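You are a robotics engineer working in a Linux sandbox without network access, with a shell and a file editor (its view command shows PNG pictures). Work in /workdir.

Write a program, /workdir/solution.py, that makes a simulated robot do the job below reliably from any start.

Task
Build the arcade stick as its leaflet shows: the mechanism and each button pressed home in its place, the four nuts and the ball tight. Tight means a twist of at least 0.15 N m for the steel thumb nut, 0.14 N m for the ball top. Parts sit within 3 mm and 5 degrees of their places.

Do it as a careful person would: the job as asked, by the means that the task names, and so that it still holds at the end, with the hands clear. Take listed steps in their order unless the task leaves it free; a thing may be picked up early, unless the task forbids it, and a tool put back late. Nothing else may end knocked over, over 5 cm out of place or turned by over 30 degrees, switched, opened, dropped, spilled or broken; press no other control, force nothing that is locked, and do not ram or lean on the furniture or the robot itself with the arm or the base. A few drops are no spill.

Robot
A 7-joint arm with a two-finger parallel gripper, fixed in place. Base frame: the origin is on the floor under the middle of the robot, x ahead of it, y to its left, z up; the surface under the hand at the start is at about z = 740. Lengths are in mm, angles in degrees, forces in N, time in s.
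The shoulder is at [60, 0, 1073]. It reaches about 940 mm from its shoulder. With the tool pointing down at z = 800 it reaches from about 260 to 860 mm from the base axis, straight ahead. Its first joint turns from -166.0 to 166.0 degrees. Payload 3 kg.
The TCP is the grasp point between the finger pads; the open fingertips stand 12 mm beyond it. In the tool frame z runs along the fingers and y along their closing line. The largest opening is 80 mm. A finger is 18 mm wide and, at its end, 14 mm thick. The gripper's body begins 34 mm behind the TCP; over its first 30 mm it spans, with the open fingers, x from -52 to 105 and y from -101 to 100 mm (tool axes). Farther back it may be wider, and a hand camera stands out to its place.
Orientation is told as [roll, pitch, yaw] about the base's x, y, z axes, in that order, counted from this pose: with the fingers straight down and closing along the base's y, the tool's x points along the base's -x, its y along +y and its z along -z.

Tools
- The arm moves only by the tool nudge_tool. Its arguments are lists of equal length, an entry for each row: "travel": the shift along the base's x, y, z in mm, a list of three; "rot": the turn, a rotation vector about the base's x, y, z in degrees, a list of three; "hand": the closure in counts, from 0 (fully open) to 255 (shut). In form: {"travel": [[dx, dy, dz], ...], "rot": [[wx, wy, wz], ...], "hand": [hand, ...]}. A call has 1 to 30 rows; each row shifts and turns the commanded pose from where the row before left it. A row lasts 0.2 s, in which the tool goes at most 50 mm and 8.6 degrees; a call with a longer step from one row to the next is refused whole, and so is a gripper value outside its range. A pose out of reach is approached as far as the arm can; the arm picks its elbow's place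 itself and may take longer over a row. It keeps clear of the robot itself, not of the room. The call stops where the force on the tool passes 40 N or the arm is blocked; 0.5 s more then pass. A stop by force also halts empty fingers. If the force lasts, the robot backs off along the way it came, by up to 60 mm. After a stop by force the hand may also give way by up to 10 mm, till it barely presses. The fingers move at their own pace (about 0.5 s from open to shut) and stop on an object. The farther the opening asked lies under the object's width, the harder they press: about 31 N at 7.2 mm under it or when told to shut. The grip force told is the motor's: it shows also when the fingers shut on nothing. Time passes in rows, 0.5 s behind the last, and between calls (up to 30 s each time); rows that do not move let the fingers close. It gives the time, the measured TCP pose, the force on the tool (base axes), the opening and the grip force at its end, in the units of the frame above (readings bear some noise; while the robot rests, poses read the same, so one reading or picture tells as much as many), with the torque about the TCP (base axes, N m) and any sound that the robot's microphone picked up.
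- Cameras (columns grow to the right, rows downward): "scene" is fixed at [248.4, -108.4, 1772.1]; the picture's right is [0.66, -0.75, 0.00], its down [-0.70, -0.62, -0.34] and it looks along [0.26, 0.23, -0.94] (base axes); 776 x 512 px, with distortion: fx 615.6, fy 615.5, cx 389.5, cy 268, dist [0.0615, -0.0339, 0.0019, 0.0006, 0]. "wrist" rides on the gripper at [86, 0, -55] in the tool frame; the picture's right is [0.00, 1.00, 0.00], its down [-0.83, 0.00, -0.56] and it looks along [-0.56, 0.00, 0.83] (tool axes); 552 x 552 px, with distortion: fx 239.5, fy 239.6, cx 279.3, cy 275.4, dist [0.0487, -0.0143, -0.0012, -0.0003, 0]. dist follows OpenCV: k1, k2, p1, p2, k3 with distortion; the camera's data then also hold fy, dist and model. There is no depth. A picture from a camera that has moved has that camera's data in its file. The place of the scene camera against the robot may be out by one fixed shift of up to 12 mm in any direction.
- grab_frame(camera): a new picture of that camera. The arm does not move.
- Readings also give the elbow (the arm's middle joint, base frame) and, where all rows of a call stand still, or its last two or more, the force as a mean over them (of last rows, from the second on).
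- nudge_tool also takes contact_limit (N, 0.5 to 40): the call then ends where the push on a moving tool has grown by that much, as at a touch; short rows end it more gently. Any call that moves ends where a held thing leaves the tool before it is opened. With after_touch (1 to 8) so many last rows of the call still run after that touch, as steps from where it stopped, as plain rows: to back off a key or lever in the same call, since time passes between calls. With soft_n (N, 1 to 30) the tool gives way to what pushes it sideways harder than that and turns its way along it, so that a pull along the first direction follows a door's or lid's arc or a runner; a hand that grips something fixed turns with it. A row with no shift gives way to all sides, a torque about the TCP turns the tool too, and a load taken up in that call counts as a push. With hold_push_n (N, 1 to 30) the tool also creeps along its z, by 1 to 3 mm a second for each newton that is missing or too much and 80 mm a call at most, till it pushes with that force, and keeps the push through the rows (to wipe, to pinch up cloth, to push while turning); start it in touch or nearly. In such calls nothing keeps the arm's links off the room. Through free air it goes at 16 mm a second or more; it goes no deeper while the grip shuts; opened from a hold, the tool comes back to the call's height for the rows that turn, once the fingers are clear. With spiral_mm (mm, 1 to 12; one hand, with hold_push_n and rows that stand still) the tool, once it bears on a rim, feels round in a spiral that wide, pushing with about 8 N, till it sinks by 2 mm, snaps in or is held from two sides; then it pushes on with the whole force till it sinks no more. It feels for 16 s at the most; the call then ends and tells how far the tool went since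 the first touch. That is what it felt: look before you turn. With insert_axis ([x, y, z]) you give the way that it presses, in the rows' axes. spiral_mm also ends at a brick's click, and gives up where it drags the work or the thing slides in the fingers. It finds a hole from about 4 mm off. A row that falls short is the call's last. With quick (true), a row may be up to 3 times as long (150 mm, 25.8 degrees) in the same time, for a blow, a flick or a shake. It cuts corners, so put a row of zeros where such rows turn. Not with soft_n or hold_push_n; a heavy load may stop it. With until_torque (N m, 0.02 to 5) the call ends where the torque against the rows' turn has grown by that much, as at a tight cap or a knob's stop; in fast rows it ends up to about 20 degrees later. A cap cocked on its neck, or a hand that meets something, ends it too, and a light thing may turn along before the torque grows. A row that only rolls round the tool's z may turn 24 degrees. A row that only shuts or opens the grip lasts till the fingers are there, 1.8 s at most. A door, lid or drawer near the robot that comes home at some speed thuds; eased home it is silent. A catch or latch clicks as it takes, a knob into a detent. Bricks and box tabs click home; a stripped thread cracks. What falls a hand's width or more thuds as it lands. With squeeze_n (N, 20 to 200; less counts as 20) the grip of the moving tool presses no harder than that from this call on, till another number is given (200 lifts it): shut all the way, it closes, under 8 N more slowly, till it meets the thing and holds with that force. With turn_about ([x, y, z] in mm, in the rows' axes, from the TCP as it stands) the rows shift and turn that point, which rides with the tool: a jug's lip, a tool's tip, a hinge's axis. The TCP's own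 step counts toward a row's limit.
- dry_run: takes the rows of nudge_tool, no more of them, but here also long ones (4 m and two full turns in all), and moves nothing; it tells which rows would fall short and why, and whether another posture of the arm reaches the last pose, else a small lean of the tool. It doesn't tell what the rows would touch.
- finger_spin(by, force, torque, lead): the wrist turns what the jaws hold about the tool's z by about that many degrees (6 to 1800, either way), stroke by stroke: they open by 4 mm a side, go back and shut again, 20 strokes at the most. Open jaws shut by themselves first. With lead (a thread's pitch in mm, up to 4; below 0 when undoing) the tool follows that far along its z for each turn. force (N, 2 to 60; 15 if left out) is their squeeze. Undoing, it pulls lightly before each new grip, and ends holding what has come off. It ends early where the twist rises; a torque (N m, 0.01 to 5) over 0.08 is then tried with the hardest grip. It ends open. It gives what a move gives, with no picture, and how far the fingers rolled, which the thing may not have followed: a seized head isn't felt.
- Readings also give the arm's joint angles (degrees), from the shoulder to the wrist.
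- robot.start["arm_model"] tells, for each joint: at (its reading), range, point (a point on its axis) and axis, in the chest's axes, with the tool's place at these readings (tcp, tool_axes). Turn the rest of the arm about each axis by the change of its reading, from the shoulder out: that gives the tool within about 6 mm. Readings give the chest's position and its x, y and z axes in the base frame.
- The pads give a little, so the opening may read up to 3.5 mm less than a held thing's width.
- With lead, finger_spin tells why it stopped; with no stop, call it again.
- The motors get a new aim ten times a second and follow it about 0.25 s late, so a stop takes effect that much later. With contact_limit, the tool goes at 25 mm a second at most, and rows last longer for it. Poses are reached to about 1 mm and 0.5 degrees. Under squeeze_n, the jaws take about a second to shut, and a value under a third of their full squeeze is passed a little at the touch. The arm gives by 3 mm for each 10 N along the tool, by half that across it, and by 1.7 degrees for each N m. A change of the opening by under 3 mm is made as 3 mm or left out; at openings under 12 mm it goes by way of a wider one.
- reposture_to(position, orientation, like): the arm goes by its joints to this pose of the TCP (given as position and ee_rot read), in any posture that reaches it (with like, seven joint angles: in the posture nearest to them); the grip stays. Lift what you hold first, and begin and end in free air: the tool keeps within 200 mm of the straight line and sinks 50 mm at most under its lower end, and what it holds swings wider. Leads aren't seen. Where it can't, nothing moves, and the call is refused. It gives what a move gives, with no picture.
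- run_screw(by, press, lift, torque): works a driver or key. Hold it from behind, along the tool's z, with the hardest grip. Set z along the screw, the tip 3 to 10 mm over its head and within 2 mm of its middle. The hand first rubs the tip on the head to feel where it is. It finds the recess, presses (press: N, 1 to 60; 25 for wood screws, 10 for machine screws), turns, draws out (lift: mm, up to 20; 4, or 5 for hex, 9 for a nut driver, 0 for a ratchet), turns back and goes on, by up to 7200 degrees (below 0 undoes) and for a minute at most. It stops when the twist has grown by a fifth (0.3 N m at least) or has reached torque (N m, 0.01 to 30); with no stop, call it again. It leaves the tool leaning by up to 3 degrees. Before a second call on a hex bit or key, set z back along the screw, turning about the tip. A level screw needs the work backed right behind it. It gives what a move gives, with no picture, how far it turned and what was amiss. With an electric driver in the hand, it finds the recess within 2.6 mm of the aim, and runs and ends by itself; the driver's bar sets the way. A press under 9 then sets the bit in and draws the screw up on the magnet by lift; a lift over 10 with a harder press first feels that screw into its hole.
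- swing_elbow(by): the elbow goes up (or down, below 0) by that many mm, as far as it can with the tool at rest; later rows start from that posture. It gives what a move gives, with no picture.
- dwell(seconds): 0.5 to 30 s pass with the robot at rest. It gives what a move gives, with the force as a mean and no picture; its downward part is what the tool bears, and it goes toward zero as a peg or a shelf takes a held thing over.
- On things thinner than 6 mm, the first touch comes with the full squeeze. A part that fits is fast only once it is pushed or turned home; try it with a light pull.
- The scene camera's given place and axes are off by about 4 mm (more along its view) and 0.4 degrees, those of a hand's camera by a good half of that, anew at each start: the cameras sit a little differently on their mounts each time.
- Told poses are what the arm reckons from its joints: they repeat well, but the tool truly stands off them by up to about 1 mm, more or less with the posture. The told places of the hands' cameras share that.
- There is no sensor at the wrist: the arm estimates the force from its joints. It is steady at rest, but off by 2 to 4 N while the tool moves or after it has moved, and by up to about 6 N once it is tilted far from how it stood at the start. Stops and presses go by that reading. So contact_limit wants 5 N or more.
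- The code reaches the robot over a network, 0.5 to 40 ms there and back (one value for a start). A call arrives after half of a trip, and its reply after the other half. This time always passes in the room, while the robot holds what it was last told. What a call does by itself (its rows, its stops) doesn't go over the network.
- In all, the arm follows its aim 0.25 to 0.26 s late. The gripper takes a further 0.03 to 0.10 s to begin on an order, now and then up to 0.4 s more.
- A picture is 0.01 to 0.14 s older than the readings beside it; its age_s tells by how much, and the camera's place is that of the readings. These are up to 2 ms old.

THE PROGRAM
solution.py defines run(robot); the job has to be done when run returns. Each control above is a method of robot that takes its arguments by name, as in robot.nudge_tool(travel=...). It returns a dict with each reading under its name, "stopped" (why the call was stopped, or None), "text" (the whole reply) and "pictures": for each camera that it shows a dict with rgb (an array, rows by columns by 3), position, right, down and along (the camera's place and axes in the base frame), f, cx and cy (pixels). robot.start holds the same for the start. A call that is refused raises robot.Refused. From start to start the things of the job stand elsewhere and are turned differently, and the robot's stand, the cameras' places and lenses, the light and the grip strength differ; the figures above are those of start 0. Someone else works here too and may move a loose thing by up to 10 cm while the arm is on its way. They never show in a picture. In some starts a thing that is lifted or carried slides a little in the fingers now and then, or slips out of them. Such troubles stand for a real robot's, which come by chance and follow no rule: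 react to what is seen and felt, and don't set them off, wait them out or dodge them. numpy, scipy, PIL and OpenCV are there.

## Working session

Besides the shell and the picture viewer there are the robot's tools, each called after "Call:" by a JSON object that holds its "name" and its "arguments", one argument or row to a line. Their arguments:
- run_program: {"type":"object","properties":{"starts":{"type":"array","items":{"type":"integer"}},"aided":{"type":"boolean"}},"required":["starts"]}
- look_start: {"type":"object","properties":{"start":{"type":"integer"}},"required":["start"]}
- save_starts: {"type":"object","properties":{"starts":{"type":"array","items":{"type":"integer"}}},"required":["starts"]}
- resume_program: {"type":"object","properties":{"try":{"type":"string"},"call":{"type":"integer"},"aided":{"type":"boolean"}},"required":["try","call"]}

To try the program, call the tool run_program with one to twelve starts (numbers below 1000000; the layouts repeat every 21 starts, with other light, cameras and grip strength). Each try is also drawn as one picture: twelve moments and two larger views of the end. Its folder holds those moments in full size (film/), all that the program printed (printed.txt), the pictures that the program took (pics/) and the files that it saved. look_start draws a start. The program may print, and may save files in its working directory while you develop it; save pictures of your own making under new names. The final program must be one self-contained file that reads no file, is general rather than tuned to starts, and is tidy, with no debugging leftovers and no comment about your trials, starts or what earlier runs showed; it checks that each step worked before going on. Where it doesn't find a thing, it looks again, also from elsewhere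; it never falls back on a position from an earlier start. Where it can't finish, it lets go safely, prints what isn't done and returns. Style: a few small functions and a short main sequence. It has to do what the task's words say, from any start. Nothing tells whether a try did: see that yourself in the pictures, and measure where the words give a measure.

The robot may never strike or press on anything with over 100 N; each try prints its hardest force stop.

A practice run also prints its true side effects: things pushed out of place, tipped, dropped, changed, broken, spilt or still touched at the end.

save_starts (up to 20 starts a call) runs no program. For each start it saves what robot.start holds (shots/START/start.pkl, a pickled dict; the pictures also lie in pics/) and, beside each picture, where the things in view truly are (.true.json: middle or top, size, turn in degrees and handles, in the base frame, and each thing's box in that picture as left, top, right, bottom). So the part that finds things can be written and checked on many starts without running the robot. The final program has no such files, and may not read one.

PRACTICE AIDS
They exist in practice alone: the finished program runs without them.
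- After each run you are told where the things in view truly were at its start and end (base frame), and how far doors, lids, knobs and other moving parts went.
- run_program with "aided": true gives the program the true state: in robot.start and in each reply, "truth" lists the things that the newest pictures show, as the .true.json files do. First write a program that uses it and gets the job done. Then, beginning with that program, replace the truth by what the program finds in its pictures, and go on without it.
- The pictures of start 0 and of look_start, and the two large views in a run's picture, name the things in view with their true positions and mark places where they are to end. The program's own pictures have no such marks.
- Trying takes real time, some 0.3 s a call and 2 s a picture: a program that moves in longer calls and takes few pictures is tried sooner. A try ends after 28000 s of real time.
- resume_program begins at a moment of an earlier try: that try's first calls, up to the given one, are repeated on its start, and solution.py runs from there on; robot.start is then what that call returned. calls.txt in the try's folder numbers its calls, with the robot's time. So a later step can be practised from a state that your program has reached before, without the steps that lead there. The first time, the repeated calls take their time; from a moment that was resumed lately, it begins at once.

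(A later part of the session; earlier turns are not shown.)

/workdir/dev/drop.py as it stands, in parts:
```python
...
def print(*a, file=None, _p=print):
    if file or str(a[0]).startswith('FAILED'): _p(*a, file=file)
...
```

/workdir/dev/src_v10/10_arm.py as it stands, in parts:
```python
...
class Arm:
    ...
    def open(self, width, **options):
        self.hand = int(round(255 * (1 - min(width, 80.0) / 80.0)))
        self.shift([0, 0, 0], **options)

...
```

```bash
cd /workdir; cp dev/solution_050.py solution.py; for s in 16 1 2 3 6 8 10 11 15 18 19 20; do echo "== $s"; sed -n '/^X ready/,$p' runs/052_start$s/log.txt | grep -a '^X\|sleeve push\|TROUBLE\|FAILED\|wring\|NOT HOME' | grep -av '^X forced \[\]' | awk '/sleeve push/{l=$0;next} {if(l){print l;l=""} print}' | cut -c1-170; done
```

```text
== 16
X ready [S] snap 515
   sleeve push 7.0 [-0.6  0.4 -0.3] [ 0. -6. 17.] snap
   wring 0.53 0.19 = 0.34 [-69.9  -3.9 114.8]
   sleeve push 8.5 [-0.3  0.1 -0.8] [ 1. -6. 20.] snap
X built [('shaf', 815.0, 0), ('joys', 801.0, 0), ('ball', 853.0, 0)] [PSPSPSPSPS] snap 917
X forced [P] pop 927
   sleeve push 8.5 [ 0.1  0.1 -1. ] [ 3. -4. 20.] snap
   wring 0.46 0.14 = 0.32 [-70.2  -4.3 114.5]
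   sleeve push 7.0 [-0.5  0.1  0.4] [ 0. -6. 18.] snap
X rebuilt [('shaf', 815.0, 0), ('joys', 801.0, 0), ('ball', 853.0, 0)] [SPS] snap 1001
== 1
X ready [S] snap 446
   wring 0.37 0.19 = 0.18 [-69.7  -3.9 115.4]
   wring 0.2 -0.05 = 0.25 [-70.   -3.4 115.2]
X built [('shaf', 815.0, 0), ('joys', 801.0, 0), ('ball', 853.0, 0)] [PS] snap 822
X forced [P] pop 834
   sleeve push 10.0 [-0.1  0.3 -2.3] [ 1. -6. 18.] snap
   wring 0.22 -0.03 = 0.25 [-69.9  -4.6 114.9]
X rebuilt [('shaf', 815.0, 0), ('joys', 801.0, 0), ('ball', 853.0, 0)] [S] snap 918
== 2
X ready [S] snap 426
   wring 0.19 -0.02 = 0.21 [-70.4  -4.5 115.3]
X built [('shaf', 815.0, 0), ('joys', 801.0, 0), ('ball', 853.0, 0)] [PS] snap 732
X forced [P] pop 753
   sleeve push 10.0 [-0.5  0.8 -0.9] [ 1. -4. 23.] snap
   wring 0.46 0.06 = 0.4 [-69.8  -4.1 115.3]
X rebuilt [('shaf', 815.0, 0), ('joys', 801.0, 0), ('ball', 853.0, 0)] [SPS] snap 838
== 3
X ready [S] snap 600
   wring 0.56 0.17 = 0.39 [-70.   -4.5 114.9]
X built [('shaf', 815.0, 0), ('joys', 801.0, 0), ('ball', 853.0, 0)] [] snap 995
X forced [P] pop 1003
   sleeve push 10.0 [-0.4 -0.1 -1.1] [  2. -10.  21.] snap
   wring 0.53 0.05 = 0.48 [-69.7  -3.8 114.6]
   sleeve push 11.5 [-0.5 -0.2 -2. ] [ 2. -7. 22.] snap
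X rebuilt [('shaf', 815.0, 0), ('joys', 801.0, 0), ('ball', 853.0, 0)] [SPS] snap 1123
== 6
X ready [SP] pop 445
  TROUBLE the fingers did not get round the part [358.4 157.9  25.5   0.   24.  239.9] stopped in row 12: the force on the tool changed by as much as was ask 47.0
   wring 0.18 -0.06 = 0.24 [-70.1  -4.5 114.5]
X built [('shaf', 815.0, 0), ('joys', 801.0, 0), ('ball', 853.0, 0)] [SPS] snap 974
X forced [P] pop 987
   sleeve push 10.0 [ 0.2  0.4 -1.3] [ 2. -1. 19.] snap
   wring 0.38 -0.1 = 0.48 [-70.4  -3.5 115.3]
X rebuilt [('shaf', 815.0, 0), ('joys', 801.0, 0), ('ball', 853.0, 0)] [SPSPS] snap 1056
== 8
X ready [S] snap 466
   wring 0.69 0.24 = 0.45 [-70.2  -3.9 115.6]
X built [('shaf', 815.0, 0), ('joys', 801.0, 0), ('ball', 853.0, 0)] [PS] snap 877
X forced [P] pop 888
   sleeve push 10.0 [-0.6  0.1 -0.9] [ 3. -9. 23.] snap
   wring 0.47 0.14 = 0.33 [-70.3  -4.4 114.8]
X rebuilt [('shaf', 815.0, 0), ('joys', 801.0, 0), ('ball', 853.0, 0)] [S] snap 970
== 10
X ready [S] snap 466
   wring 0.44 0.04 = 0.4 [-70.   -3.7 115.5]
X built [('shaf', 815.0, 0), ('joys', 801.0, 0), ('ball', 853.0, 0)] [PS] snap 792
X forced [P] pop 805
   sleeve push 10.0 [-0.4  0.4 -1.7] [ 2. -6. 19.] snap
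   wring 0.29 0.03 = 0.26 [-70.1  -3.7 115.4]
X rebuilt [('shaf', 815.0, 0), ('joys', 801.0, 0), ('ball', 853.0, 0)] [S] snap 892
== 11
X ready [S] snap 583
   wring 0.65 0.12 = 0.53 [-69.9  -3.7 115.3]
X built [('shaf', 815.0, 0), ('joys', 801.0, 0), ('ball', 853.0, 0)] [] snap 863
X forced [P] pop 874
   sleeve push 10.0 [-0.2  0.2 -1.5] [ 2. -6. 18.] snap
   wring 0.21 -0.14 = 0.35 [-69.4  -4.3 115.6]
X rebuilt [('shaf', 815.0, 0), ('joys', 801.0, 0), ('ball', 853.0, 0)] [S] snap 940
== 15
X ready [S] snap 405
   wring 0.31 0.08 = 0.23 [-69.6  -3.9 114.2]
X built [('shaf', 815.0, 0), ('joys', 801.0, 0), ('ball', 853.0, 0)] [PSPS] snap 741
X forced [P] pop 762
   sleeve push 10.0 [-0.7  0.4 -1.2] [ 2. -4. 24.] snap
   wring 0.72 0.37 = 0.35 [-70.3  -4.  115.2]
X rebuilt [('shaf', 815.0, 0), ('joys', 801.0, 0), ('ball', 853.0, 0)] [SPS] snap 848
== 18
X ready [SPS] snap 495
   wring 0.01 -0.21 = 0.22 [-69.9  -4.7 115. ]
X built [('shaf', 815.0, 0), ('joys', 801.0, 0), ('ball', 853.0, 0)] [] snap 815
X forced [P] pop 827
   sleeve push 10.0 [-0.4  0.4 -1.6] [ 4. -4. 17.] snap
   wring 0.24 -0.24 = 0.48 [-70.4  -3.9 114.8]
X rebuilt [('shaf', 815.0, 0), ('joys', 801.0, 0), ('ball', 853.0, 0)] [S] snap 900
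== 19
X ready [S] snap 470
   wring 0.54 0.18 = 0.36 [-70.   -4.1 115.3]
X built [('shaf', 815.0, 0), ('joys', 801.0, 0), ('ball', 853.0, 0)] [] snap 840
X forced [P] pop 852
   sleeve push 8.5 [ 0.4  0.6 -0.8] [ 2. -5. 20.] snap
   wring 0.18 -0.05 = 0.23 [-70.1  -3.3 115.6]
X rebuilt [('shaf', 815.0, 0), ('joys', 801.0, 0), ('ball', 853.0, 0)] [S] snap 917
== 20
X ready [S] snap 510
   wring 0.53 0.17 = 0.36 [-70.4  -4.  115. ]
X built [('shaf', 815.0, 0), ('joys', 801.0, 0), ('ball', 853.0, 0)] [PS] snap 824
X forced [P] pop 837
   sleeve push 10.0 [-0.5  0.4 -1.2] [-2. -5. 21.] snap
   wring 0.34 0.08 = 0.26 [-70.1  -4.2 115.3]
X rebuilt [('shaf', 815.0, 0), ('joys', 801.0, 0), ('ball', 853.0, 0)] [S] snap 936
```

```bash
cd /workdir; python3 dev/final.py; python3 -m py_compile solution.py && cp solution.py dev/solution_053.py; cp -r dev/src dev/src_v11; diff dev/solution_050.py solution.py; grep -n "log(\|open(\"\|pickle\|truth" solution.py
```

```text
1772 lines; longest 130
undefined set()
1615a1616,1638
> def press_by_sleeve(bench):
>     """Reaches in under the ball, from the panel's end, and pushes the mechanism back into its clips by the sleeve."""
>     arm, point = bench.arm, np.r_[bench.placed[0].place.point[:2], TOP + 15]
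>     poses = (pose_at(point - 8 * tool_axes(pose_at(point, yaw, 62))[:, 2], yaw, 62) for yaw in (175, 180, 185))
>     pose = next((pose for pose in poses if bench.reaches(pose) and bench.reaches(raised(pose, 70))), None)
>     if pose is None:
>         raise OutOfReach("the sleeve is out of reach")
>     arm.shift(40 * UP)
>     poise(bench, pose, 52)
>     close_in(bench, pose)
>     arm.open(SLEEVE.width + 3)
>     if abs(arm.shut() - SLEEVE.width) < 3:
>         unloaded, depth = arm.reply["contact_force"][2], 0.0
>         while arm.clip == "pop" and depth < 18 and arm.reply["contact_force"][2] - unloaded < 28:
>             stroke = 1.5 if depth else 5.5
>             arm.rows([-stroke / 4 * UP] * 4 + [0 * UP] * 2, np.zeros((6, 3)))
>             depth += stroke
>         arm.shift(0.3 * (arm.reply["contact_force"][2] - unloaded) * UP, step=2.0)
>     arm.open(52)
>     arm.shift(70 * UP, step=8.0)
>     bench.travel(pose_at(arm.pose[:3], arm.easy_yaw(point)))
> 
> 
1617,1619c1640,1646
<     """Runs the ball down and wrings it. If that levers the mechanism out of its clips, the ball has to come off again."""
<     arm, point = bench.arm, get_round(bench, step, 3)
<     for spell in range(8):
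---
>     """Runs the ball down and wrings it. That may lever the mechanism out of its clips; if it does not go back in with the
>     ball on, the ball has to come off again."""
>     arm, tight = bench.arm, False
>     for spell in range(9):
>         if arm.clip == "pop":
>             with suppress(Failed):
>                 press_by_sleeve(bench)
1623c1650
<         if (run_down(bench, BALL, point) or spell > 3) and wring(arm, BALL, point) > 0.19 and arm.clip != "pop":
---
>         if tight:
1624a1652,1653
>         point = get_round(bench, step, 3)
>         tight = (run_down(bench, BALL, point) or spell > 3) and wring(arm, BALL, point) > 0.19
```

Call:
{"name": "run_program", "arguments": {
  "starts": [105,107,108,111,113,115,117,119,121,125]
}}

```text
start 105: the program ran to its end; ended at 2074 s after 964 calls; force stops 1, the hardest at 40 N; side effects: none; picture: runs/053_start105/film.png
truly, at the start (base frame, mm): encoder board middle [445.0, 505.0, 769.0], turned -90.0 degrees; control panel middle [617.0, 468.0, 777.0], turned -90.0 degrees; shaft sleeve middle [378.0, 1.0, 760.0], turned 4.0 degrees; dust washer middle [470.0, -100.0, 764.0], turned -90.0 degrees; joystick mechanism middle [452.0, 335.0, 775.0], turned -67.0 degrees; ball top middle [471.0, -247.0, 767.0], turned -75.0 degrees; steel thumb nut middle [461.0, 246.0, 756.0], turned -177.0 degrees; steel thumb nut middle [463.0, 186.0, 756.0], turned 15.0 degrees; steel thumb nut middle [467.0, 115.0, 756.0], turned -125.0 degrees; steel thumb nut middle [450.0, 62.0, 756.0], turned -146.0 degrees; arcade button middle [517.0, -187.0, 768.0], turned -49.0 degrees; arcade button middle [693.0, -57.0, 768.0], turned 8.0 degrees; arcade button middle [643.0,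 -218.0, 770.0], turned -90.0 degrees; arcade button middle [577.0, -90.0, 770.0], turned -90.0 degrees; arcade button middle [643.0, -90.0, 770.0], turned -90.0 degrees; arcade button middle [394.0, -201.0, 768.0], turned -140.0 degrees
truly, at the end (base frame, mm): control panel middle [586.0, 171.0, 805.0], turned -90.0 degrees; shaft sleeve middle [581.0, 240.0, 815.0], turned 33.0 degrees; dust washer middle [581.0, 240.0, 808.0], turned 0.0 degrees; ball top middle [582.0, 241.0, 853.0], turned -15.0 degrees; steel thumb nut middle [657.0, 286.0, 812.0], turned 17.0 degrees; steel thumb nut middle [515.0, 287.0, 812.0], turned -137.0 degrees; steel thumb nut middle [514.0, 55.0, 812.0], turned 35.0 degrees; steel thumb nut middle [656.0, 54.0, 812.0], turned 18.0 degrees; arcade button middle [596.0, 165.0, 799.0], turned -18.0 degrees; arcade button middle [560.0, 89.0, 799.0], turned 9.0 degrees; arcade button middle [600.0, 89.0, 799.0], turned -60.0 degrees; arcade button middle [556.0, 165.0, 799.0], turned -60.0 degrees; arcade button middle [564.0, 127.0, 799.0], turned -59.0 degrees; arcade button middle [604.0, 127.0, 799.0], turned -95.0 degrees; start button middle [644.0, 171.0, 799.0], turned -46.0 degrees; start button middle [644.0, 133.0, 799.0], turned -57.0 degrees
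The arcade stick is built.

start 107: the program ran to its end; ended at 2243 s after 1047 calls; force stops 0; side effects: none; picture: runs/053_start107/film.png
truly, at the start (base frame, mm): encoder board middle [495.0, 555.0, 769.0], turned -90.0 degrees; control panel middle [667.0, 518.0, 777.0], turned -90.0 degrees; shaft sleeve middle [463.0, 285.0, 771.0], turned 90.0 degrees; dust washer middle [520.0, -50.0, 764.0], turned -90.0 degrees; joystick mechanism middle [477.0, 350.0, 775.0], turned -60.0 degrees; ball top middle [755.0, -187.0, 767.0], turned 24.0 degrees; steel thumb nut middle [506.0, 282.0, 756.0], turned 177.0 degrees; steel thumb nut middle [490.0, 248.0, 756.0], turned -90.0 degrees; steel thumb nut middle [490.0, 192.0, 756.0], turned -90.0 degrees; steel thumb nut middle [522.0, 121.0, 756.0], turned -83.0 degrees; arcade button middle [627.0, -104.0, 770.0], turned -90.0 degrees; arcade button middle [764.0, 8.0, 768.0], turned 135.0 degrees; arcade button middle [693.0, -168.0, 770.0], turned -90.0 degrees; arcade button middle [591.0, -32.0, 768.0], turned 66.0 degrees; arcade button middle [693.0, -40.0, 770.0], turned -90.0 degrees; arcade button middle [442.0, 184.0, 768.0], turned -103.0 degrees
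truly, at the end (base frame, mm): control panel middle [633.0, 221.0, 805.0], turned -90.0 degrees; shaft sleeve middle [629.0, 292.0, 815.0], turned 90.0 degrees; dust washer middle [630.0, 292.0, 808.0], turned -29.0 degrees; ball top middle [630.0, 291.0, 853.0], turned 70.0 degrees; steel thumb nut middle [563.0, 105.0, 812.0], turned -139.0 degrees; steel thumb nut middle [563.0, 337.0, 812.0], turned 123.0 degrees; steel thumb nut middle [705.0, 105.0, 812.0], turned 91.0 degrees; steel thumb nut middle [705.0, 337.0, 812.0], turned 97.0 degrees; arcade button middle [643.0, 215.0, 799.0], turned -60.0 degrees; arcade button middle [651.0, 177.0, 799.0], turned -165.0 degrees; arcade button middle [647.0, 139.0, 799.0], turned -60.0 degrees; arcade button middle [603.0, 215.0, 799.0], turned 80.0 degrees; arcade button middle [611.0, 177.0, 799.0], turned -75.0 degrees; arcade button middle [607.0, 139.0, 799.0], turned -88.0 degrees; start button middle [691.0, 221.0, 799.0], turned -45.0 degrees; start button middle [691.0, 183.0, 799.0], turned -76.0 degrees
Trouble with the thumb nut: the thumb nut is no longer there.
The arcade stick is built.

start 108: the program ran to its end; ended at 2553 s after 1248 calls; force stops 0; side effects: none; picture: runs/053_start108/film.png
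truly, at the start (base frame, mm): encoder board middle [28.0, 742.0, 769.0], turned -45.0 degrees; control panel middle [176.0, 838.0, 777.0], turned -45.0 degrees; shaft sleeve middle [371.0, 361.0, 771.0], turned 111.0 degrees; dust washer middle [474.0, 332.0, 764.0], turned -45.0 degrees; joystick mechanism middle [129.0, 663.0, 775.0], turned 109.0 degrees; ball top middle [801.0, 339.0, 756.0], turned 0.0 degrees; steel thumb nut middle [209.0, 582.0, 756.0], turned -70.0 degrees; steel thumb nut middle [257.0, 540.0, 756.0], turned -100.0 degrees; steel thumb nut middle [345.0, 468.0, 756.0], turned 24.0 degrees; steel thumb nut middle [321.0, 443.0, 756.0], turned -45.0 degrees; arcade button middle [588.0, 370.0, 770.0], turned -45.0 degrees; arcade button middle [549.0, 552.0, 768.0], turned 110.0 degrees; arcade button middle [571.0, 303.0, 768.0], turned -142.0 degrees; arcade button middle [542.0, 415.0, 770.0], turned -45.0 degrees; arcade button middle [589.0, 462.0, 770.0], turned -45.0 degrees; arcade button middle [430.0, 280.0, 768.0], turned -120.0 degrees
truly, at the end (base frame, mm): control panel middle [364.0, 606.0, 805.0], turned -45.0 degrees; shaft sleeve middle [312.0, 653.0, 815.0], turned 124.0 degrees; dust washer middle [312.0, 652.0, 808.0], turned -15.0 degrees; ball top middle [312.0, 653.0, 853.0], turned 167.0 degrees; steel thumb nut middle [333.0, 738.0, 812.0], turned 112.0 degrees; steel thumb nut middle [396.0, 474.0, 812.0], turned 80.0 degrees; steel thumb nut middle [232.0, 638.0, 812.0], turned -140.0 degrees; steel thumb nut middle [496.0, 574.0, 812.0], turned 106.0 degrees; arcade button middle [375.0, 609.0, 799.0], turned -15.0 degrees; arcade button middle [403.0, 529.0, 799.0], turned 34.0 degrees; arcade button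 middle [432.0, 558.0, 799.0], turned -127.0 degrees; arcade button middle [347.0, 580.0, 799.0], turned -15.0 degrees; arcade button middle [379.0, 559.0, 799.0], turned -30.0 degrees; arcade button middle [408.0, 587.0, 799.0], turned -89.0 degrees; start button middle [405.0, 647.0, 799.0], turned 0.0 degrees; start button middle [432.0, 620.0, 799.0], turned -15.0 degrees
Trouble with the thumb nut: the thumb nut is no longer there.
The arcade stick is built.

start 111: the program ran to its end; ended at 2398 s after 1131 calls; force stops 0; side effects: none; picture: runs/053_start111/film.png
truly, at the start (base frame, mm): encoder board middle [99.0, 672.0, 769.0], turned -45.0 degrees; control panel middle [247.0, 767.0, 777.0], turned -45.0 degrees; shaft sleeve middle [485.0, 226.0, 771.0], turned 158.0 degrees; dust washer middle [544.0, 262.0, 764.0], turned -45.0 degrees; joystick mechanism middle [222.0, 537.0, 775.0], turned -49.0 degrees; ball top middle [799.0, 391.0, 757.0], turned -12.0 degrees; steel thumb nut middle [273.0, 491.0, 756.0], turned -45.0 degrees; steel thumb nut middle [313.0, 451.0, 756.0], turned -45.0 degrees; steel thumb nut middle [352.0, 412.0, 756.0], turned -45.0 degrees; steel thumb nut middle [392.0, 372.0, 756.0], turned -45.0 degrees; arcade button middle [658.0, 299.0, 770.0], turned -45.0 degrees; arcade button middle [489.0, 646.0, 768.0], turned -38.0 degrees; arcade button middle [750.0, 301.0, 770.0], turned -45.0 degrees; arcade button middle [613.0, 344.0, 770.0], turned -45.0 degrees; arcade button middle [660.0, 391.0, 770.0], turned -45.0 degrees; arcade button middle [555.0, 169.0, 768.0], turned 116.0 degrees
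truly, at the end (base frame, mm): control panel middle [435.0, 534.0, 805.0], turned -45.0 degrees; shaft sleeve middle [383.0, 580.0, 815.0], turned -173.0 degrees; dust washer middle [383.0, 580.0, 808.0], turned 0.0 degrees; ball top middle [382.0, 580.0, 853.0], turned 170.0 degrees; steel thumb nut middle [403.0, 666.0, 812.0], turned 129.0 degrees; steel thumb nut middle [302.0, 565.0, 812.0], turned 161.0 degrees; steel thumb nut middle [466.0, 401.0, 812.0], turned 114.0 degrees; steel thumb nut middle [567.0, 502.0, 812.0], turned 114.0 degrees; arcade button middle [446.0, 537.0, 799.0], turned -30.0 degrees; arcade button middle [474.0, 457.0, 799.0], turned 8.0 degrees; arcade button middle [503.0, 486.0, 799.0], turned -14.0 degrees; arcade button middle [418.0, 508.0, 799.0], turned -30.0 degrees; arcade button middle [450.0, 487.0, 799.0], turned -30.0 degrees; arcade button middle [479.0, 515.0, 799.0], turned 147.0 degrees; start button middle [503.0, 548.0, 799.0], turned -3.0 degrees; start button middle [476.0, 575.0, 799.0], turned 60.0 degrees
The arcade stick is built.

start 113: the program ran to its end; ended at 2437 s after 1113 calls; force stops 0; side effects: none; picture: runs/053_start113/film.png
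truly, at the start (base frame, mm): encoder board middle [-7.0, 707.0, 769.0], turned -45.0 degrees; control panel middle [141.0, 803.0, 777.0], turned -45.0 degrees; shaft sleeve middle [350.0, 316.0, 771.0], turned -70.0 degrees; dust washer middle [438.0, 297.0, 764.0], turned -45.0 degrees; joystick mechanism middle [50.0, 581.0, 775.0], turned 172.0 degrees; ball top middle [460.0, 195.0, 767.0], turned 21.0 degrees; steel thumb nut middle [167.0, 526.0, 756.0], turned -45.0 degrees; steel thumb nut middle [206.0, 486.0, 756.0], turned -45.0 degrees; steel thumb nut middle [246.0, 447.0, 756.0], turned -45.0 degrees; steel thumb nut middle [322.0, 416.0, 756.0], turned -171.0 degrees; arcade button middle [523.0, 288.0, 768.0], turned -89.0 degrees; arcade button middle [668.0, 425.0, 768.0], turned 119.0 degrees; arcade button middle [644.0, 336.0, 770.0], turned -45.0 degrees; arcade button middle [486.0, 342.0, 768.0], turned -170.0 degrees; arcade button middle [554.0, 426.0, 770.0], turned -45.0 degrees; arcade button middle [401.0, 248.0, 768.0], turned -107.0 degrees
truly, at the end (base frame, mm): control panel middle [327.0, 569.0, 805.0], turned -45.0 degrees; shaft sleeve middle [275.0, 615.0, 815.0], turned -56.0 degrees; dust washer middle [275.0, 615.0, 808.0], turned -15.0 degrees; ball top middle [275.0, 615.0, 853.0], turned 52.0 degrees; steel thumb nut middle [296.0, 701.0, 812.0], turned 134.0 degrees; steel thumb nut middle [360.0, 437.0, 812.0], turned 119.0 degrees; steel thumb nut middle [460.0, 537.0, 812.0], turned 103.0 degrees; steel thumb nut middle [195.0, 600.0, 812.0], turned 19.0 degrees; arcade button middle [339.0, 572.0, 799.0], turned -88.0 degrees; arcade button middle [371.0, 551.0, 799.0], turned 150.0 degrees; arcade button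 middle [395.0, 521.0, 799.0], turned -15.0 degrees; arcade button middle [311.0, 543.0, 799.0], turned -140.0 degrees; arcade button middle [343.0, 522.0, 799.0], turned -15.0 degrees; arcade button middle [367.0, 492.0, 799.0], turned -77.0 degrees; start button middle [368.0, 610.0, 799.0], turned 0.0 degrees; start button middle [395.0, 583.0, 799.0], turned 79.0 degrees
Trouble with the white button: the white button has slipped out.
The arcade stick is built.

start 115: the program ran to its end; ended at 2250 s after 1058 calls; force stops 0; side effects: none; picture: runs/053_start115/film.png
truly, at the start (base frame, mm): encoder board middle [545.0, 455.0, 769.0], turned -90.0 degrees; control panel middle [717.0, 418.0, 777.0], turned -90.0 degrees; shaft sleeve middle [602.0, -229.0, 771.0], turned -117.0 degrees; dust washer middle [570.0, -150.0, 764.0], turned -90.0 degrees; joystick mechanism middle [504.0, 346.0, 775.0], turned 106.0 degrees; ball top middle [516.0, -302.0, 767.0], turned 147.0 degrees; steel thumb nut middle [540.0, 204.0, 756.0], turned -90.0 degrees; steel thumb nut middle [538.0, 134.0, 756.0], turned -177.0 degrees; steel thumb nut middle [572.0, 96.0, 756.0], turned 124.0 degrees; steel thumb nut middle [549.0, 44.0, 756.0], turned 178.0 degrees; arcade button middle [677.0, -204.0, 770.0], turned -90.0 degrees; arcade button middle [808.0, -109.0, 768.0], turned 49.0 degrees; arcade button middle [743.0, -268.0, 770.0], turned -90.0 degrees; arcade button middle [677.0, -140.0, 770.0], turned -90.0 degrees; arcade button middle [743.0, -140.0, 770.0], turned -90.0 degrees; arcade button middle [624.0, -80.0, 768.0], turned 105.0 degrees
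truly, at the end (base frame, mm): control panel middle [685.0, 120.0, 805.0], turned -90.0 degrees; shaft sleeve middle [680.0, 190.0, 815.0], turned -94.0 degrees; dust washer middle [680.0, 190.0, 808.0], turned -15.0 degrees; ball top middle [681.0, 191.0, 853.0], turned -168.0 degrees; steel thumb nut middle [756.0, 237.0, 812.0], turned 111.0 degrees; steel thumb nut middle [614.0, 5.0, 812.0], turned -11.0 degrees; steel thumb nut middle [614.0, 237.0, 812.0], turned -7.0 degrees; steel thumb nut middle [756.0, 5.0, 812.0], turned -20.0 degrees; arcade button middle [695.0, 114.0, 799.0], turned -1.0 degrees; arcade button middle [703.0, 76.0, 799.0], turned 49.0 degrees; arcade button middle [698.0, 38.0, 799.0], turned -80.0 degrees; arcade button middle [655.0, 115.0, 799.0], turned -60.0 degrees; arcade button middle [663.0, 76.0, 799.0], turned -76.0 degrees; arcade button middle [658.0, 38.0, 799.0], turned 90.0 degrees; start button middle [743.0, 82.0, 799.0], turned 97.0 degrees; start button middle [743.0, 120.0, 799.0], turned -46.0 degrees
Trouble with the thumb nut: the fingers missed the thumb nut.
The arcade stick is built.

start 117: the program ran to its end; ended at 2196 s after 1025 calls; force stops 0; side effects: none; picture: runs/053_start117/film.png
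truly, at the start (base frame, mm): encoder board middle [64.0, 636.0, 769.0], turned -45.0 degrees; control panel middle [211.0, 732.0, 777.0], turned -45.0 degrees; shaft sleeve middle [206.0, 419.0, 771.0], turned 168.0 degrees; dust washer middle [509.0, 226.0, 764.0], turned -45.0 degrees; joystick mechanism middle [156.0, 475.0, 775.0], turned -60.0 degrees; ball top middle [528.0, 96.0, 767.0], turned 9.0 degrees; steel thumb nut middle [238.0, 455.0, 756.0], turned -45.0 degrees; steel thumb nut middle [308.0, 426.0, 756.0], turned 35.0 degrees; steel thumb nut middle [317.0, 376.0, 756.0], turned -45.0 degrees; steel thumb nut middle [398.0, 334.0, 756.0], turned 93.0 degrees; arcade button middle [623.0, 264.0, 770.0], turned -45.0 degrees; arcade button middle [639.0, 405.0, 768.0], turned 141.0 degrees; arcade button middle [715.0, 265.0, 770.0], turned -45.0 degrees; arcade button middle [578.0, 309.0, 770.0], turned -45.0 degrees; arcade button middle [548.0, 261.0, 768.0], turned -27.0 degrees; arcade button middle [783.0, 304.0, 768.0], turned -100.0 degrees
truly, at the end (base frame, mm): control panel middle [399.0, 500.0, 805.0], turned -45.0 degrees; shaft sleeve middle [346.0, 547.0, 815.0], turned 168.0 degrees; dust washer middle [347.0, 547.0, 808.0], turned -16.0 degrees; ball top middle [346.0, 546.0, 853.0], turned 53.0 degrees; steel thumb nut middle [367.0, 632.0, 812.0], turned 128.0 degrees; steel thumb nut middle [267.0, 531.0, 812.0], turned -175.0 degrees; steel thumb nut middle [531.0, 467.0, 812.0], turned 113.0 degrees; steel thumb nut middle [430.0, 367.0, 812.0], turned -80.0 degrees; arcade button middle [410.0, 503.0, 799.0], turned -51.0 degrees; arcade button middle [439.0, 424.0, 799.0], turned 141.0 degrees; arcade button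 middle [467.0, 452.0, 799.0], turned -30.0 degrees; arcade button middle [382.0, 475.0, 799.0], turned -45.0 degrees; arcade button middle [414.0, 453.0, 799.0], turned -12.0 degrees; arcade button middle [443.0, 482.0, 799.0], turned -71.0 degrees; start button middle [440.0, 541.0, 799.0], turned 1.0 degrees; start button middle [467.0, 514.0, 799.0], turned -33.0 degrees
The arcade stick is built.

start 119: the program ran to its end; ended at 2275 s after 1031 calls; force stops 0; side effects: none; picture: runs/053_start119/film.png
truly, at the start (base frame, mm): encoder board middle [64.0, 707.0, 769.0], turned -45.0 degrees; control panel middle [211.0, 803.0, 777.0], turned -45.0 degrees; shaft sleeve middle [695.0, 226.0, 760.0], turned -141.0 degrees; dust washer middle [509.0, 297.0, 764.0], turned -45.0 degrees; joystick mechanism middle [183.0, 570.0, 775.0], turned -111.0 degrees; ball top middle [527.0, 183.0, 767.0], turned -20.0 degrees; steel thumb nut middle [238.0, 526.0, 756.0], turned -45.0 degrees; steel thumb nut middle [301.0, 508.0, 756.0], turned 74.0 degrees; steel thumb nut middle [333.0, 473.0, 756.0], turned 46.0 degrees; steel thumb nut middle [377.0, 415.0, 756.0], turned 46.0 degrees; arcade button middle [623.0, 334.0, 770.0], turned -45.0 degrees; arcade button middle [594.0, 552.0, 768.0], turned -88.0 degrees; arcade button middle [588.0, 289.0, 768.0], turned -122.0 degrees; arcade button middle [578.0, 380.0, 770.0], turned -45.0 degrees; arcade button middle [624.0, 426.0, 770.0], turned -45.0 degrees; arcade button middle [375.0, 332.0, 768.0], turned -1.0 degrees
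truly, at the end (base frame, mm): encoder board middle [431.0, 535.0, 770.0], turned -45.0 degrees; control panel middle [396.0, 568.0, 805.0], turned -45.0 degrees; shaft sleeve middle [695.0, 226.0, 760.0], turned -141.0 degrees; joystick mechanism middle [344.0, 616.0, 801.0], turned 135.0 degrees; ball top middle [527.0, 184.0, 767.0], turned -20.0 degrees; steel thumb nut middle [365.0, 701.0, 812.0], turned -56.0 degrees; steel thumb nut middle [264.0, 601.0, 812.0], turned -119.0 degrees; steel thumb nut middle [529.0, 537.0, 812.0], turned -156.0 degrees; arcade button middle [594.0, 552.0, 768.0], turned -89.0 degrees; arcade button middle [379.0, 543.0, 799.0], turned -31.0 degrees; arcade button middle [315.0, 435.0, 768.0], turned -165.0 degrees; arcade button middle [375.0, 333.0, 768.0], turned -1.0 degrees; start button middle [670.0, 382.0, 770.0], turned -45.0 degrees; arcade stick kit board middle [378.0, 549.0, 757.0], turned -45.0 degrees; plywood housing middle [397.0, 569.0, 782.0], turned -45.0 degrees; arcade stick leaflet middle [587.0, 756.0, 873.0], turned -45.0 degrees
Trouble with the thumb nut: the thumb nut has slid in the fingers.
Trouble with the thumb nut: the thumb nut has slid in the fingers.
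Trouble with the thumb nut: the thumb nut has slid in the fingers.
Trouble with the thumb nut: the thumb nut has slid in the fingers.
Trouble with the red button: the red button has slid in the fingers.
Trouble with the red button: the red button has slid in the fingers.
Trouble with the red button: the red button has slid in the fingers.
Trouble with the red button: the red button has slid in the fingers.
Trouble with the red button: the red button has slid in the fingers.
Trouble with the red button: the red button has slid in the fingers.
Trouble with the red button: the red button has slid in the fingers.
Stopped: the red button could not be built in. Not done: red button, yellow button, red button, yellow button, blue button, white button, white button, shaft sleeve, dust washer, ball top.

start 121: the program ran to its end; ended at 2413 s after 1153 calls; force stops 0; side effects: none; picture: runs/053_start121/film.png
truly, at the start (base frame, mm): encoder board middle [28.0, 601.0, 769.0], turned -45.0 degrees; control panel middle [176.0, 696.0, 777.0], turned -45.0 degrees; shaft sleeve middle [754.0, 201.0, 746.0], turned 45.0 degrees; dust washer middle [474.0, 191.0, 764.0], turned -45.0 degrees; joystick mechanism middle [121.0, 434.0, 764.0], turned 34.0 degrees; ball top middle [413.0, 269.0, 767.0], turned -72.0 degrees; steel thumb nut middle [203.0, 433.0, 756.0], turned 95.0 degrees; steel thumb nut middle [242.0, 380.0, 756.0], turned -45.0 degrees; steel thumb nut middle [281.0, 341.0, 756.0], turned -45.0 degrees; steel thumb nut middle [321.0, 301.0, 756.0], turned -45.0 degrees; arcade button middle [588.0, 228.0, 770.0], turned -45.0 degrees; arcade button middle [633.0, 378.0, 768.0], turned -100.0 degrees; arcade button middle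 [680.0, 230.0, 770.0], turned -45.0 degrees; arcade button middle [542.0, 274.0, 770.0], turned -45.0 degrees; arcade button middle [589.0, 320.0, 770.0], turned -45.0 degrees; arcade button middle [460.0, 103.0, 768.0], turned -168.0 degrees
truly, at the end (base frame, mm): control panel middle [360.0, 463.0, 805.0], turned -45.0 degrees; shaft sleeve middle [309.0, 509.0, 815.0], turned 116.0 degrees; dust washer middle [309.0, 510.0, 808.0], turned 45.0 degrees; ball top middle [309.0, 509.0, 853.0], turned 78.0 degrees; steel thumb nut middle [330.0, 595.0, 812.0], turned -82.0 degrees; steel thumb nut middle [229.0, 495.0, 812.0], turned 164.0 degrees; steel thumb nut middle [493.0, 430.0, 812.0], turned 118.0 degrees; steel thumb nut middle [393.0, 330.0, 812.0], turned 127.0 degrees; arcade button middle [372.0, 466.0, 799.0], turned -15.0 degrees; arcade button middle [400.0, 386.0, 799.0], turned -81.0 degrees; arcade button middle [428.0, 415.0, 799.0], turned -33.0 degrees; arcade button middle [343.0, 437.0, 799.0], turned -14.0 degrees; arcade button middle [376.0, 416.0, 799.0], turned -30.0 degrees; arcade button middle [404.0, 444.0, 799.0], turned -136.0 degrees; start button middle [401.0, 504.0, 799.0], turned 0.0 degrees; start button middle [428.0, 477.0, 799.0], turned -3.0 degrees
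Trouble with the thumb nut: the thumb nut has slid in the fingers.
Trouble with the thumb nut: the thumb nut has slid in the fingers.
Trouble with the shaft sleeve: the shaft sleeve has slid in the fingers.
The arcade stick is built.

start 125: the program ran to its end; ended at 2448 s after 1122 calls; force stops 0; side effects: none; picture: runs/053_start125/film.png
truly, at the start (base frame, mm): encoder board middle [28.0, 742.0, 769.0], turned -45.0 degrees; control panel middle [176.0, 838.0, 777.0], turned -45.0 degrees; shaft sleeve middle [735.0, 408.0, 771.0], turned 65.0 degrees; dust washer middle [474.0, 332.0, 764.0], turned -45.0 degrees; joystick mechanism middle [220.0, 472.0, 764.0], turned 49.0 degrees; ball top middle [404.0, 344.0, 767.0], turned 23.0 degrees; steel thumb nut middle [202.0, 561.0, 756.0], turned -45.0 degrees; steel thumb nut middle [242.0, 522.0, 756.0], turned -45.0 degrees; steel thumb nut middle [216.0, 598.0, 756.0], turned 124.0 degrees; steel thumb nut middle [321.0, 443.0, 756.0], turned -45.0 degrees; arcade button middle [602.0, 286.0, 768.0], turned 122.0 degrees; arcade button middle [678.0, 450.0, 768.0], turned 177.0 degrees; arcade button middle [680.0, 371.0, 770.0], turned -45.0 degrees; arcade button middle [502.0, 384.0, 766.0], turned -55.0 degrees; arcade button middle [589.0, 462.0, 770.0], turned -45.0 degrees; arcade button middle [547.0, 243.0, 768.0], turned 87.0 degrees
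truly, at the end (base frame, mm): control panel middle [363.0, 607.0, 805.0], turned -45.0 degrees; shaft sleeve middle [311.0, 653.0, 815.0], turned 95.0 degrees; dust washer middle [311.0, 653.0, 808.0], turned 60.0 degrees; ball top middle [311.0, 653.0, 853.0], turned 38.0 degrees; steel thumb nut middle [332.0, 739.0, 812.0], turned 136.0 degrees; steel thumb nut middle [395.0, 474.0, 812.0], turned 128.0 degrees; steel thumb nut middle [231.0, 638.0, 812.0], turned -60.0 degrees; steel thumb nut middle [495.0, 574.0, 812.0], turned 121.0 degrees; arcade button middle [374.0, 609.0, 799.0], turned 107.0 degrees; arcade button middle [402.0, 530.0, 799.0], turned -153.0 degrees; arcade button middle [431.0, 558.0, 799.0], turned -15.0 degrees; arcade button middle [346.0, 581.0, 799.0], turned 69.0 degrees; arcade button middle [378.0, 560.0, 799.0], turned -31.0 degrees; arcade button middle [407.0, 588.0, 799.0], turned 118.0 degrees; start button middle [404.0, 648.0, 799.0], turned 18.0 degrees; start button middle [431.0, 621.0, 799.0], turned -30.0 degrees
The arcade stick is built.
```

```bash
cd /workdir; grep -n "def has_slid" -B22 -A32 dev/src/70_handling.py; cat dev/plain.py | head -40; ls runs/053_start119 runs/053_start119/pics | head -20; ls runs/053_start119/pics | wc -l; grep -n -i "passed its limit" runs/053_start105/calls.txt | cut -c1-300; head -3 runs/053_start119/calls.txt | cut -c1-300
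```

```text
147-    to_tool, width = tool_place(arm.pose + [0, 0, 0, grip.skew, 0, 0]).inverse(), arm.shut(part.squeeze)
148-    if not (-5 < width - part.width < 2 if grip.square else width > 0.45 * part.width):
149-        bench.shunned.append(grip.pose)
150-        raise Failed(f"the fingers missed the {part.name}")
151-    bench.held = Thing(part, Place([0, -to_tool.at(grip_point(thing))[1] * grip.square, 0]) @ to_tool @ thing.place)
152-    bench.loose, bench.taken_at = [other for other in bench.loose if other is not thing], arm.pose
153-    if not arm.shift(16 * UP, step=4.0, contact_limit=15):
154-        bench.shunned.append(grip.pose)
155-        bench.loose.append(release(bench) if still_held(bench) else thing)
156-        raise Failed(f"the {part.name} did not come up")
157-
158-
159-def still_held(bench):
160-    arm, held = bench.arm, bench.held
161-    return held is not None and arm.width > 0.45 * held.part.width and "left the tool" not in (arm.reply["stopped"] or "")
162-
163-
164-def check_held(bench):
165-    if not still_held(bench):
166-        raise Failed(f"the {bench.held.part.name} has slipped out")
167-
168-
169:def has_slid(bench):
170-    """Looks whether the part has slid or swung in the fingers, and notes where it sits now if so."""
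171-    check_held(bench)
172-    (part, place), views = bench.held, [bench.look(tool_place(bench.arm.pose))]
173-    unmoved = fit(part.shape, views, place, (0.5, 0.3, 0.5, 0.3, 1, 1), (1.2, 1.0))[1]
174-    swing = 120 if part is MECHANISM else 18
175-    swung = [Place([0, 0, 0], turn([0, angle, 0])) @ place for angle in range(-swing, swing + 1, 6)]
176-    swung = [guess for guess in swung if guess.at(part.middle)[2] > min(place.at(part.middle)[2], 0) - 10]     # not into the hand
177-    reaches = (3.0, 2.0, 1.2, 1.0) if part is MECHANISM else (2.0, 1.2, 1.0)
178-    fits = [fit(part.shape, views, guess, (1.5, 0.5, 1.5, 1, 3, 5), reaches)
179-            for guess in [place, *search(part.shape, views, swung, 12, 1.5, 3, along=(0, 2))]]
180-    fits = [(seen, match, np.linalg.norm(seen.at(part.body) - place.at(part.body), axis=1).mean()) for seen, match, _ in fits]
181-    seen, match, way = max(fits, key=lambda result: result[1] - 0.008 * min(result[2], 12))
182-    slid = way > (2.5 if unmoved else 15) and match > max(unmoved + 0.15, part.sure)
183-    note_held(bench, f'held {unmoved:.2f} {"SLID" * int(slid)}', match, place, seen)
184-    if slid:
185-        bench.held = Thing(part, seen)
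186-    return slid
187-
188-
189-def pose_for(held, seat, near):
190-    """The tool's pose, next to the one given, that has the held part at the seat."""
191-    if not held.part.yaws:
192-        axes = tool_axes(near) @ held.place.axes
193-        seat = Place(seat.point, Rotation.align_vectors(seat.axes[:, 2], axes[:, 2])[0].as_matrix() @ axes)
194-    pose = tool_pose(seat @ held.place.inverse())
195-    return np.r_[pose[:5], near[5] + wrap(pose[5] - near[5])]
196-
197-
198-def lower(bench, pose, beyond, touch=6):
199-    """Goes down till the load touches, but no farther than so much beyond the pose; gives the height over the pose."""
200-    arm = bench.arm
201-    arm.shift((pose[2] - beyond - arm.pose[2]) * UP, step=1.5, contact_limit=touch)
"""views from the pictures of a run of the tidy build"""
exec(open('/workdir/dev/see.py').read())
import json
def pics(run):
    out={}
    for f in glob.glob(f'/workdir/runs/{run}/pics/*_wrist.png'):
        p=json.load(open(f[:-3]+'json')); p['rgb']=cv2.imread(f)[...,::-1].copy(); out[int(f.split('/')[-1].split('_')[0])]=p
    return dict(sorted(out.items()))
runs/053_start119:
calls.txt
film
film.png
pics
printed.txt
solution.py

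runs/053_start119/pics:
000_scene.json
000_scene.png
000_wrist.json
000_wrist.png
002_scene.json
002_scene.png
003_wrist.json
003_wrist.png
008_wrist.json
008_wrist.png
013_wrist.json
376
1 0.7 s nudge_tool
2 0.8 s grab_frame
3 0.9 s grab_frame
```

View /workdir/runs/053_start119/film.png

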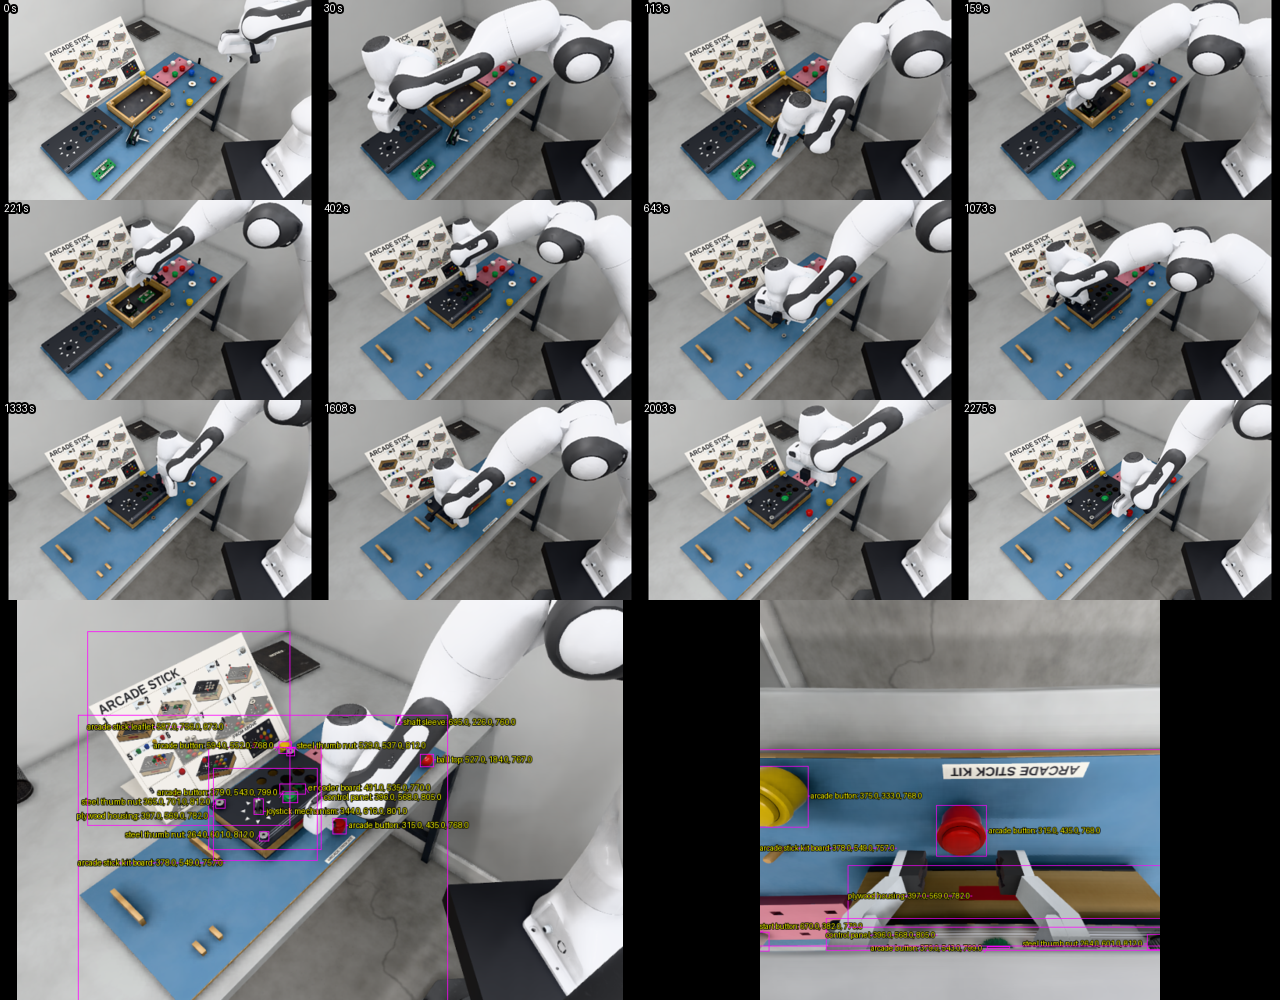

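```bash
cd /workdir; cat dev/see.py | head -30; grep -n -i "stop" runs/053_start105/calls.txt | head -5 | cut -c1-200; sed -n 700,712p runs/053_start119/calls.txt; grep -n "def fetch" -A28 dev/src/70_handling.py; python3 - <<'E'
import glob,cv2,numpy as np,json
T={int(l.split()[0]):float(l.split()[1]) for l in open('runs/053_start119/calls.txt') if l.split()[0].isdigit()}
fs=sorted(glob.glob('runs/053_start119/pics/*_wrist.png'),key=lambda f:int(f.split('/')[-1].split('_')[0]))
out=[]
for f in fs:
    n=int(f.split('/')[-1].split('_')[0])
    if T.get(n,0)<1500: continue
    im=cv2.imread(f); c=im[215:335,220:340]
    r=im[262:290,268:292].reshape(-1,3).mean(0)
    if r[2]>1.6*r[1] and r[2]>1.6*r[0] or r[1]>1.4*r[2]:
        c=cv2.resize(c,None,fx=2,fy=2,interpolation=cv2.INTER_CUBIC); cv2.putText(c,f'{n} {T[n]:.0f}',(2,14),0,0.5,(0,255,255),1); out.append(c)
print(len(out)); out=out[:24]
while len(out)%6: out.append(out[0]*0)
cv2.imwrite('/tmp/m.png',np.vstack([np.hstack(out[i:i+6]) for i in range(0,len(out),6)]))
E
```

```text
"""offline helpers on top of the built sources"""
import glob,pickle,sys,time
sys.path.insert(0,'/workdir/dev')
for _f in sorted(glob.glob('/workdir/dev/src/*.py')): exec(compile(open(_f).read(),_f,'exec'))
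from mont import mont
import truth as TR
np.set_printoptions(precision=2,suppress=True,linewidth=170)
def load(run): return pickle.load(open(glob.glob(f'/workdir/runs/{run}*/shots.pkl')[0],'rb'))
KIT0=Place([585,170,740],turn([0,0,-90]))
def kitframe(i):
    o,R,yaw=TR.kit(i); return Place([o[0],o[1],740],R)
NOM=Place([86,0,-55],np.array([[0,1,0],[-.8266,0,-.5628],[-.5628,0,.8266]]).T)
def view(pic,frame=KIT0,mount=np.zeros(6)):
    if 'pose' in pic:
        tool=frame.inverse()@Place(pic['origin'],turn(pic['angle']*UP))@tool_place(pic['pose'])
    else:
        tool=View(pic,frame).camera@NOM.inverse()
    v=View(pic,frame,mount,(tool,pic.get('width',80))); v.tool=tool; v.rgb=pic['rgb']; return v
def draw(shape,v,place,z=4,pad=12,size=None,faces=False):
    e=shape.edges_from(*v.eye(place),400); uv=v.project(place.at(e[:,:3])); ok=v.free[v.cells(uv)]>0
    g=uv[(uv>0).all(1)&(uv<v.size).all(1)]
    if not len(g): return v.rgb[::2,::2].copy()
    c=(g.min(0)+g.max(0))/2; h=(g.max(0)-g.min(0)).max()/2+pad
    if size: z=size/(2*h)
    M=np.array([[z,0,z*(h-c[0])],[0,z,z*(h-c[1])]]); im=cv2.warpAffine(v.rgb,M,(int(2*h*z+.5),)*2,flags=cv2.INTER_CUBIC)
    for p,o in zip(uv,ok): cv2.circle(im,tuple(np.round(((p-c+h)*z)*16).astype(int)),16,(255,0,255) if o else (0,255,255),-1,cv2.LINE_AA,4)
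    return im
def show(p): return f'{p.point} tilt {p.tilt:.1f} az {bearing(p.axes[:,2]):.0f} yaw {p.yaw:.2f}'
def shots(run):
    out=[]
700 1685.0 s finger_spin
701 1685.7 s nudge_tool
702 1686.4 s nudge_tool
703 1687.1 s nudge_tool
704 1687.8 s nudge_tool
705 1688.5 s nudge_tool
706 1689.5 s nudge_tool
707 1690.8 s nudge_tool
708 1696.1 s nudge_tool
709 1696.8 s nudge_tool
710 1697.5 s nudge_tool
711 1698.2 s nudge_tool
712 1698.9 s nudge_tool
284:def fetch(bench, part):
285-    """Ends with the part in the hand, upright and taken straight from above."""
286-    for _ in range(8):
287-        thing = find(bench, part)
288-        grip = choose_grip(bench, thing)
289-        log('  take', thing.part.name, show(thing.place), grip and (grip.pose, round(grip.opening), round(grip.cost)))
290-        if grip:
291-            take(bench, thing, grip)
292-            if grip.straight and thing.part is part:
293-                return
294-            set_down(bench)
295-        elif next_thing(bench, part) is thing:
296-            bench.mistaken.append(thing)
297-            break
298-    raise Failed(f"there is no way to take the {part.name} upright")
35
```

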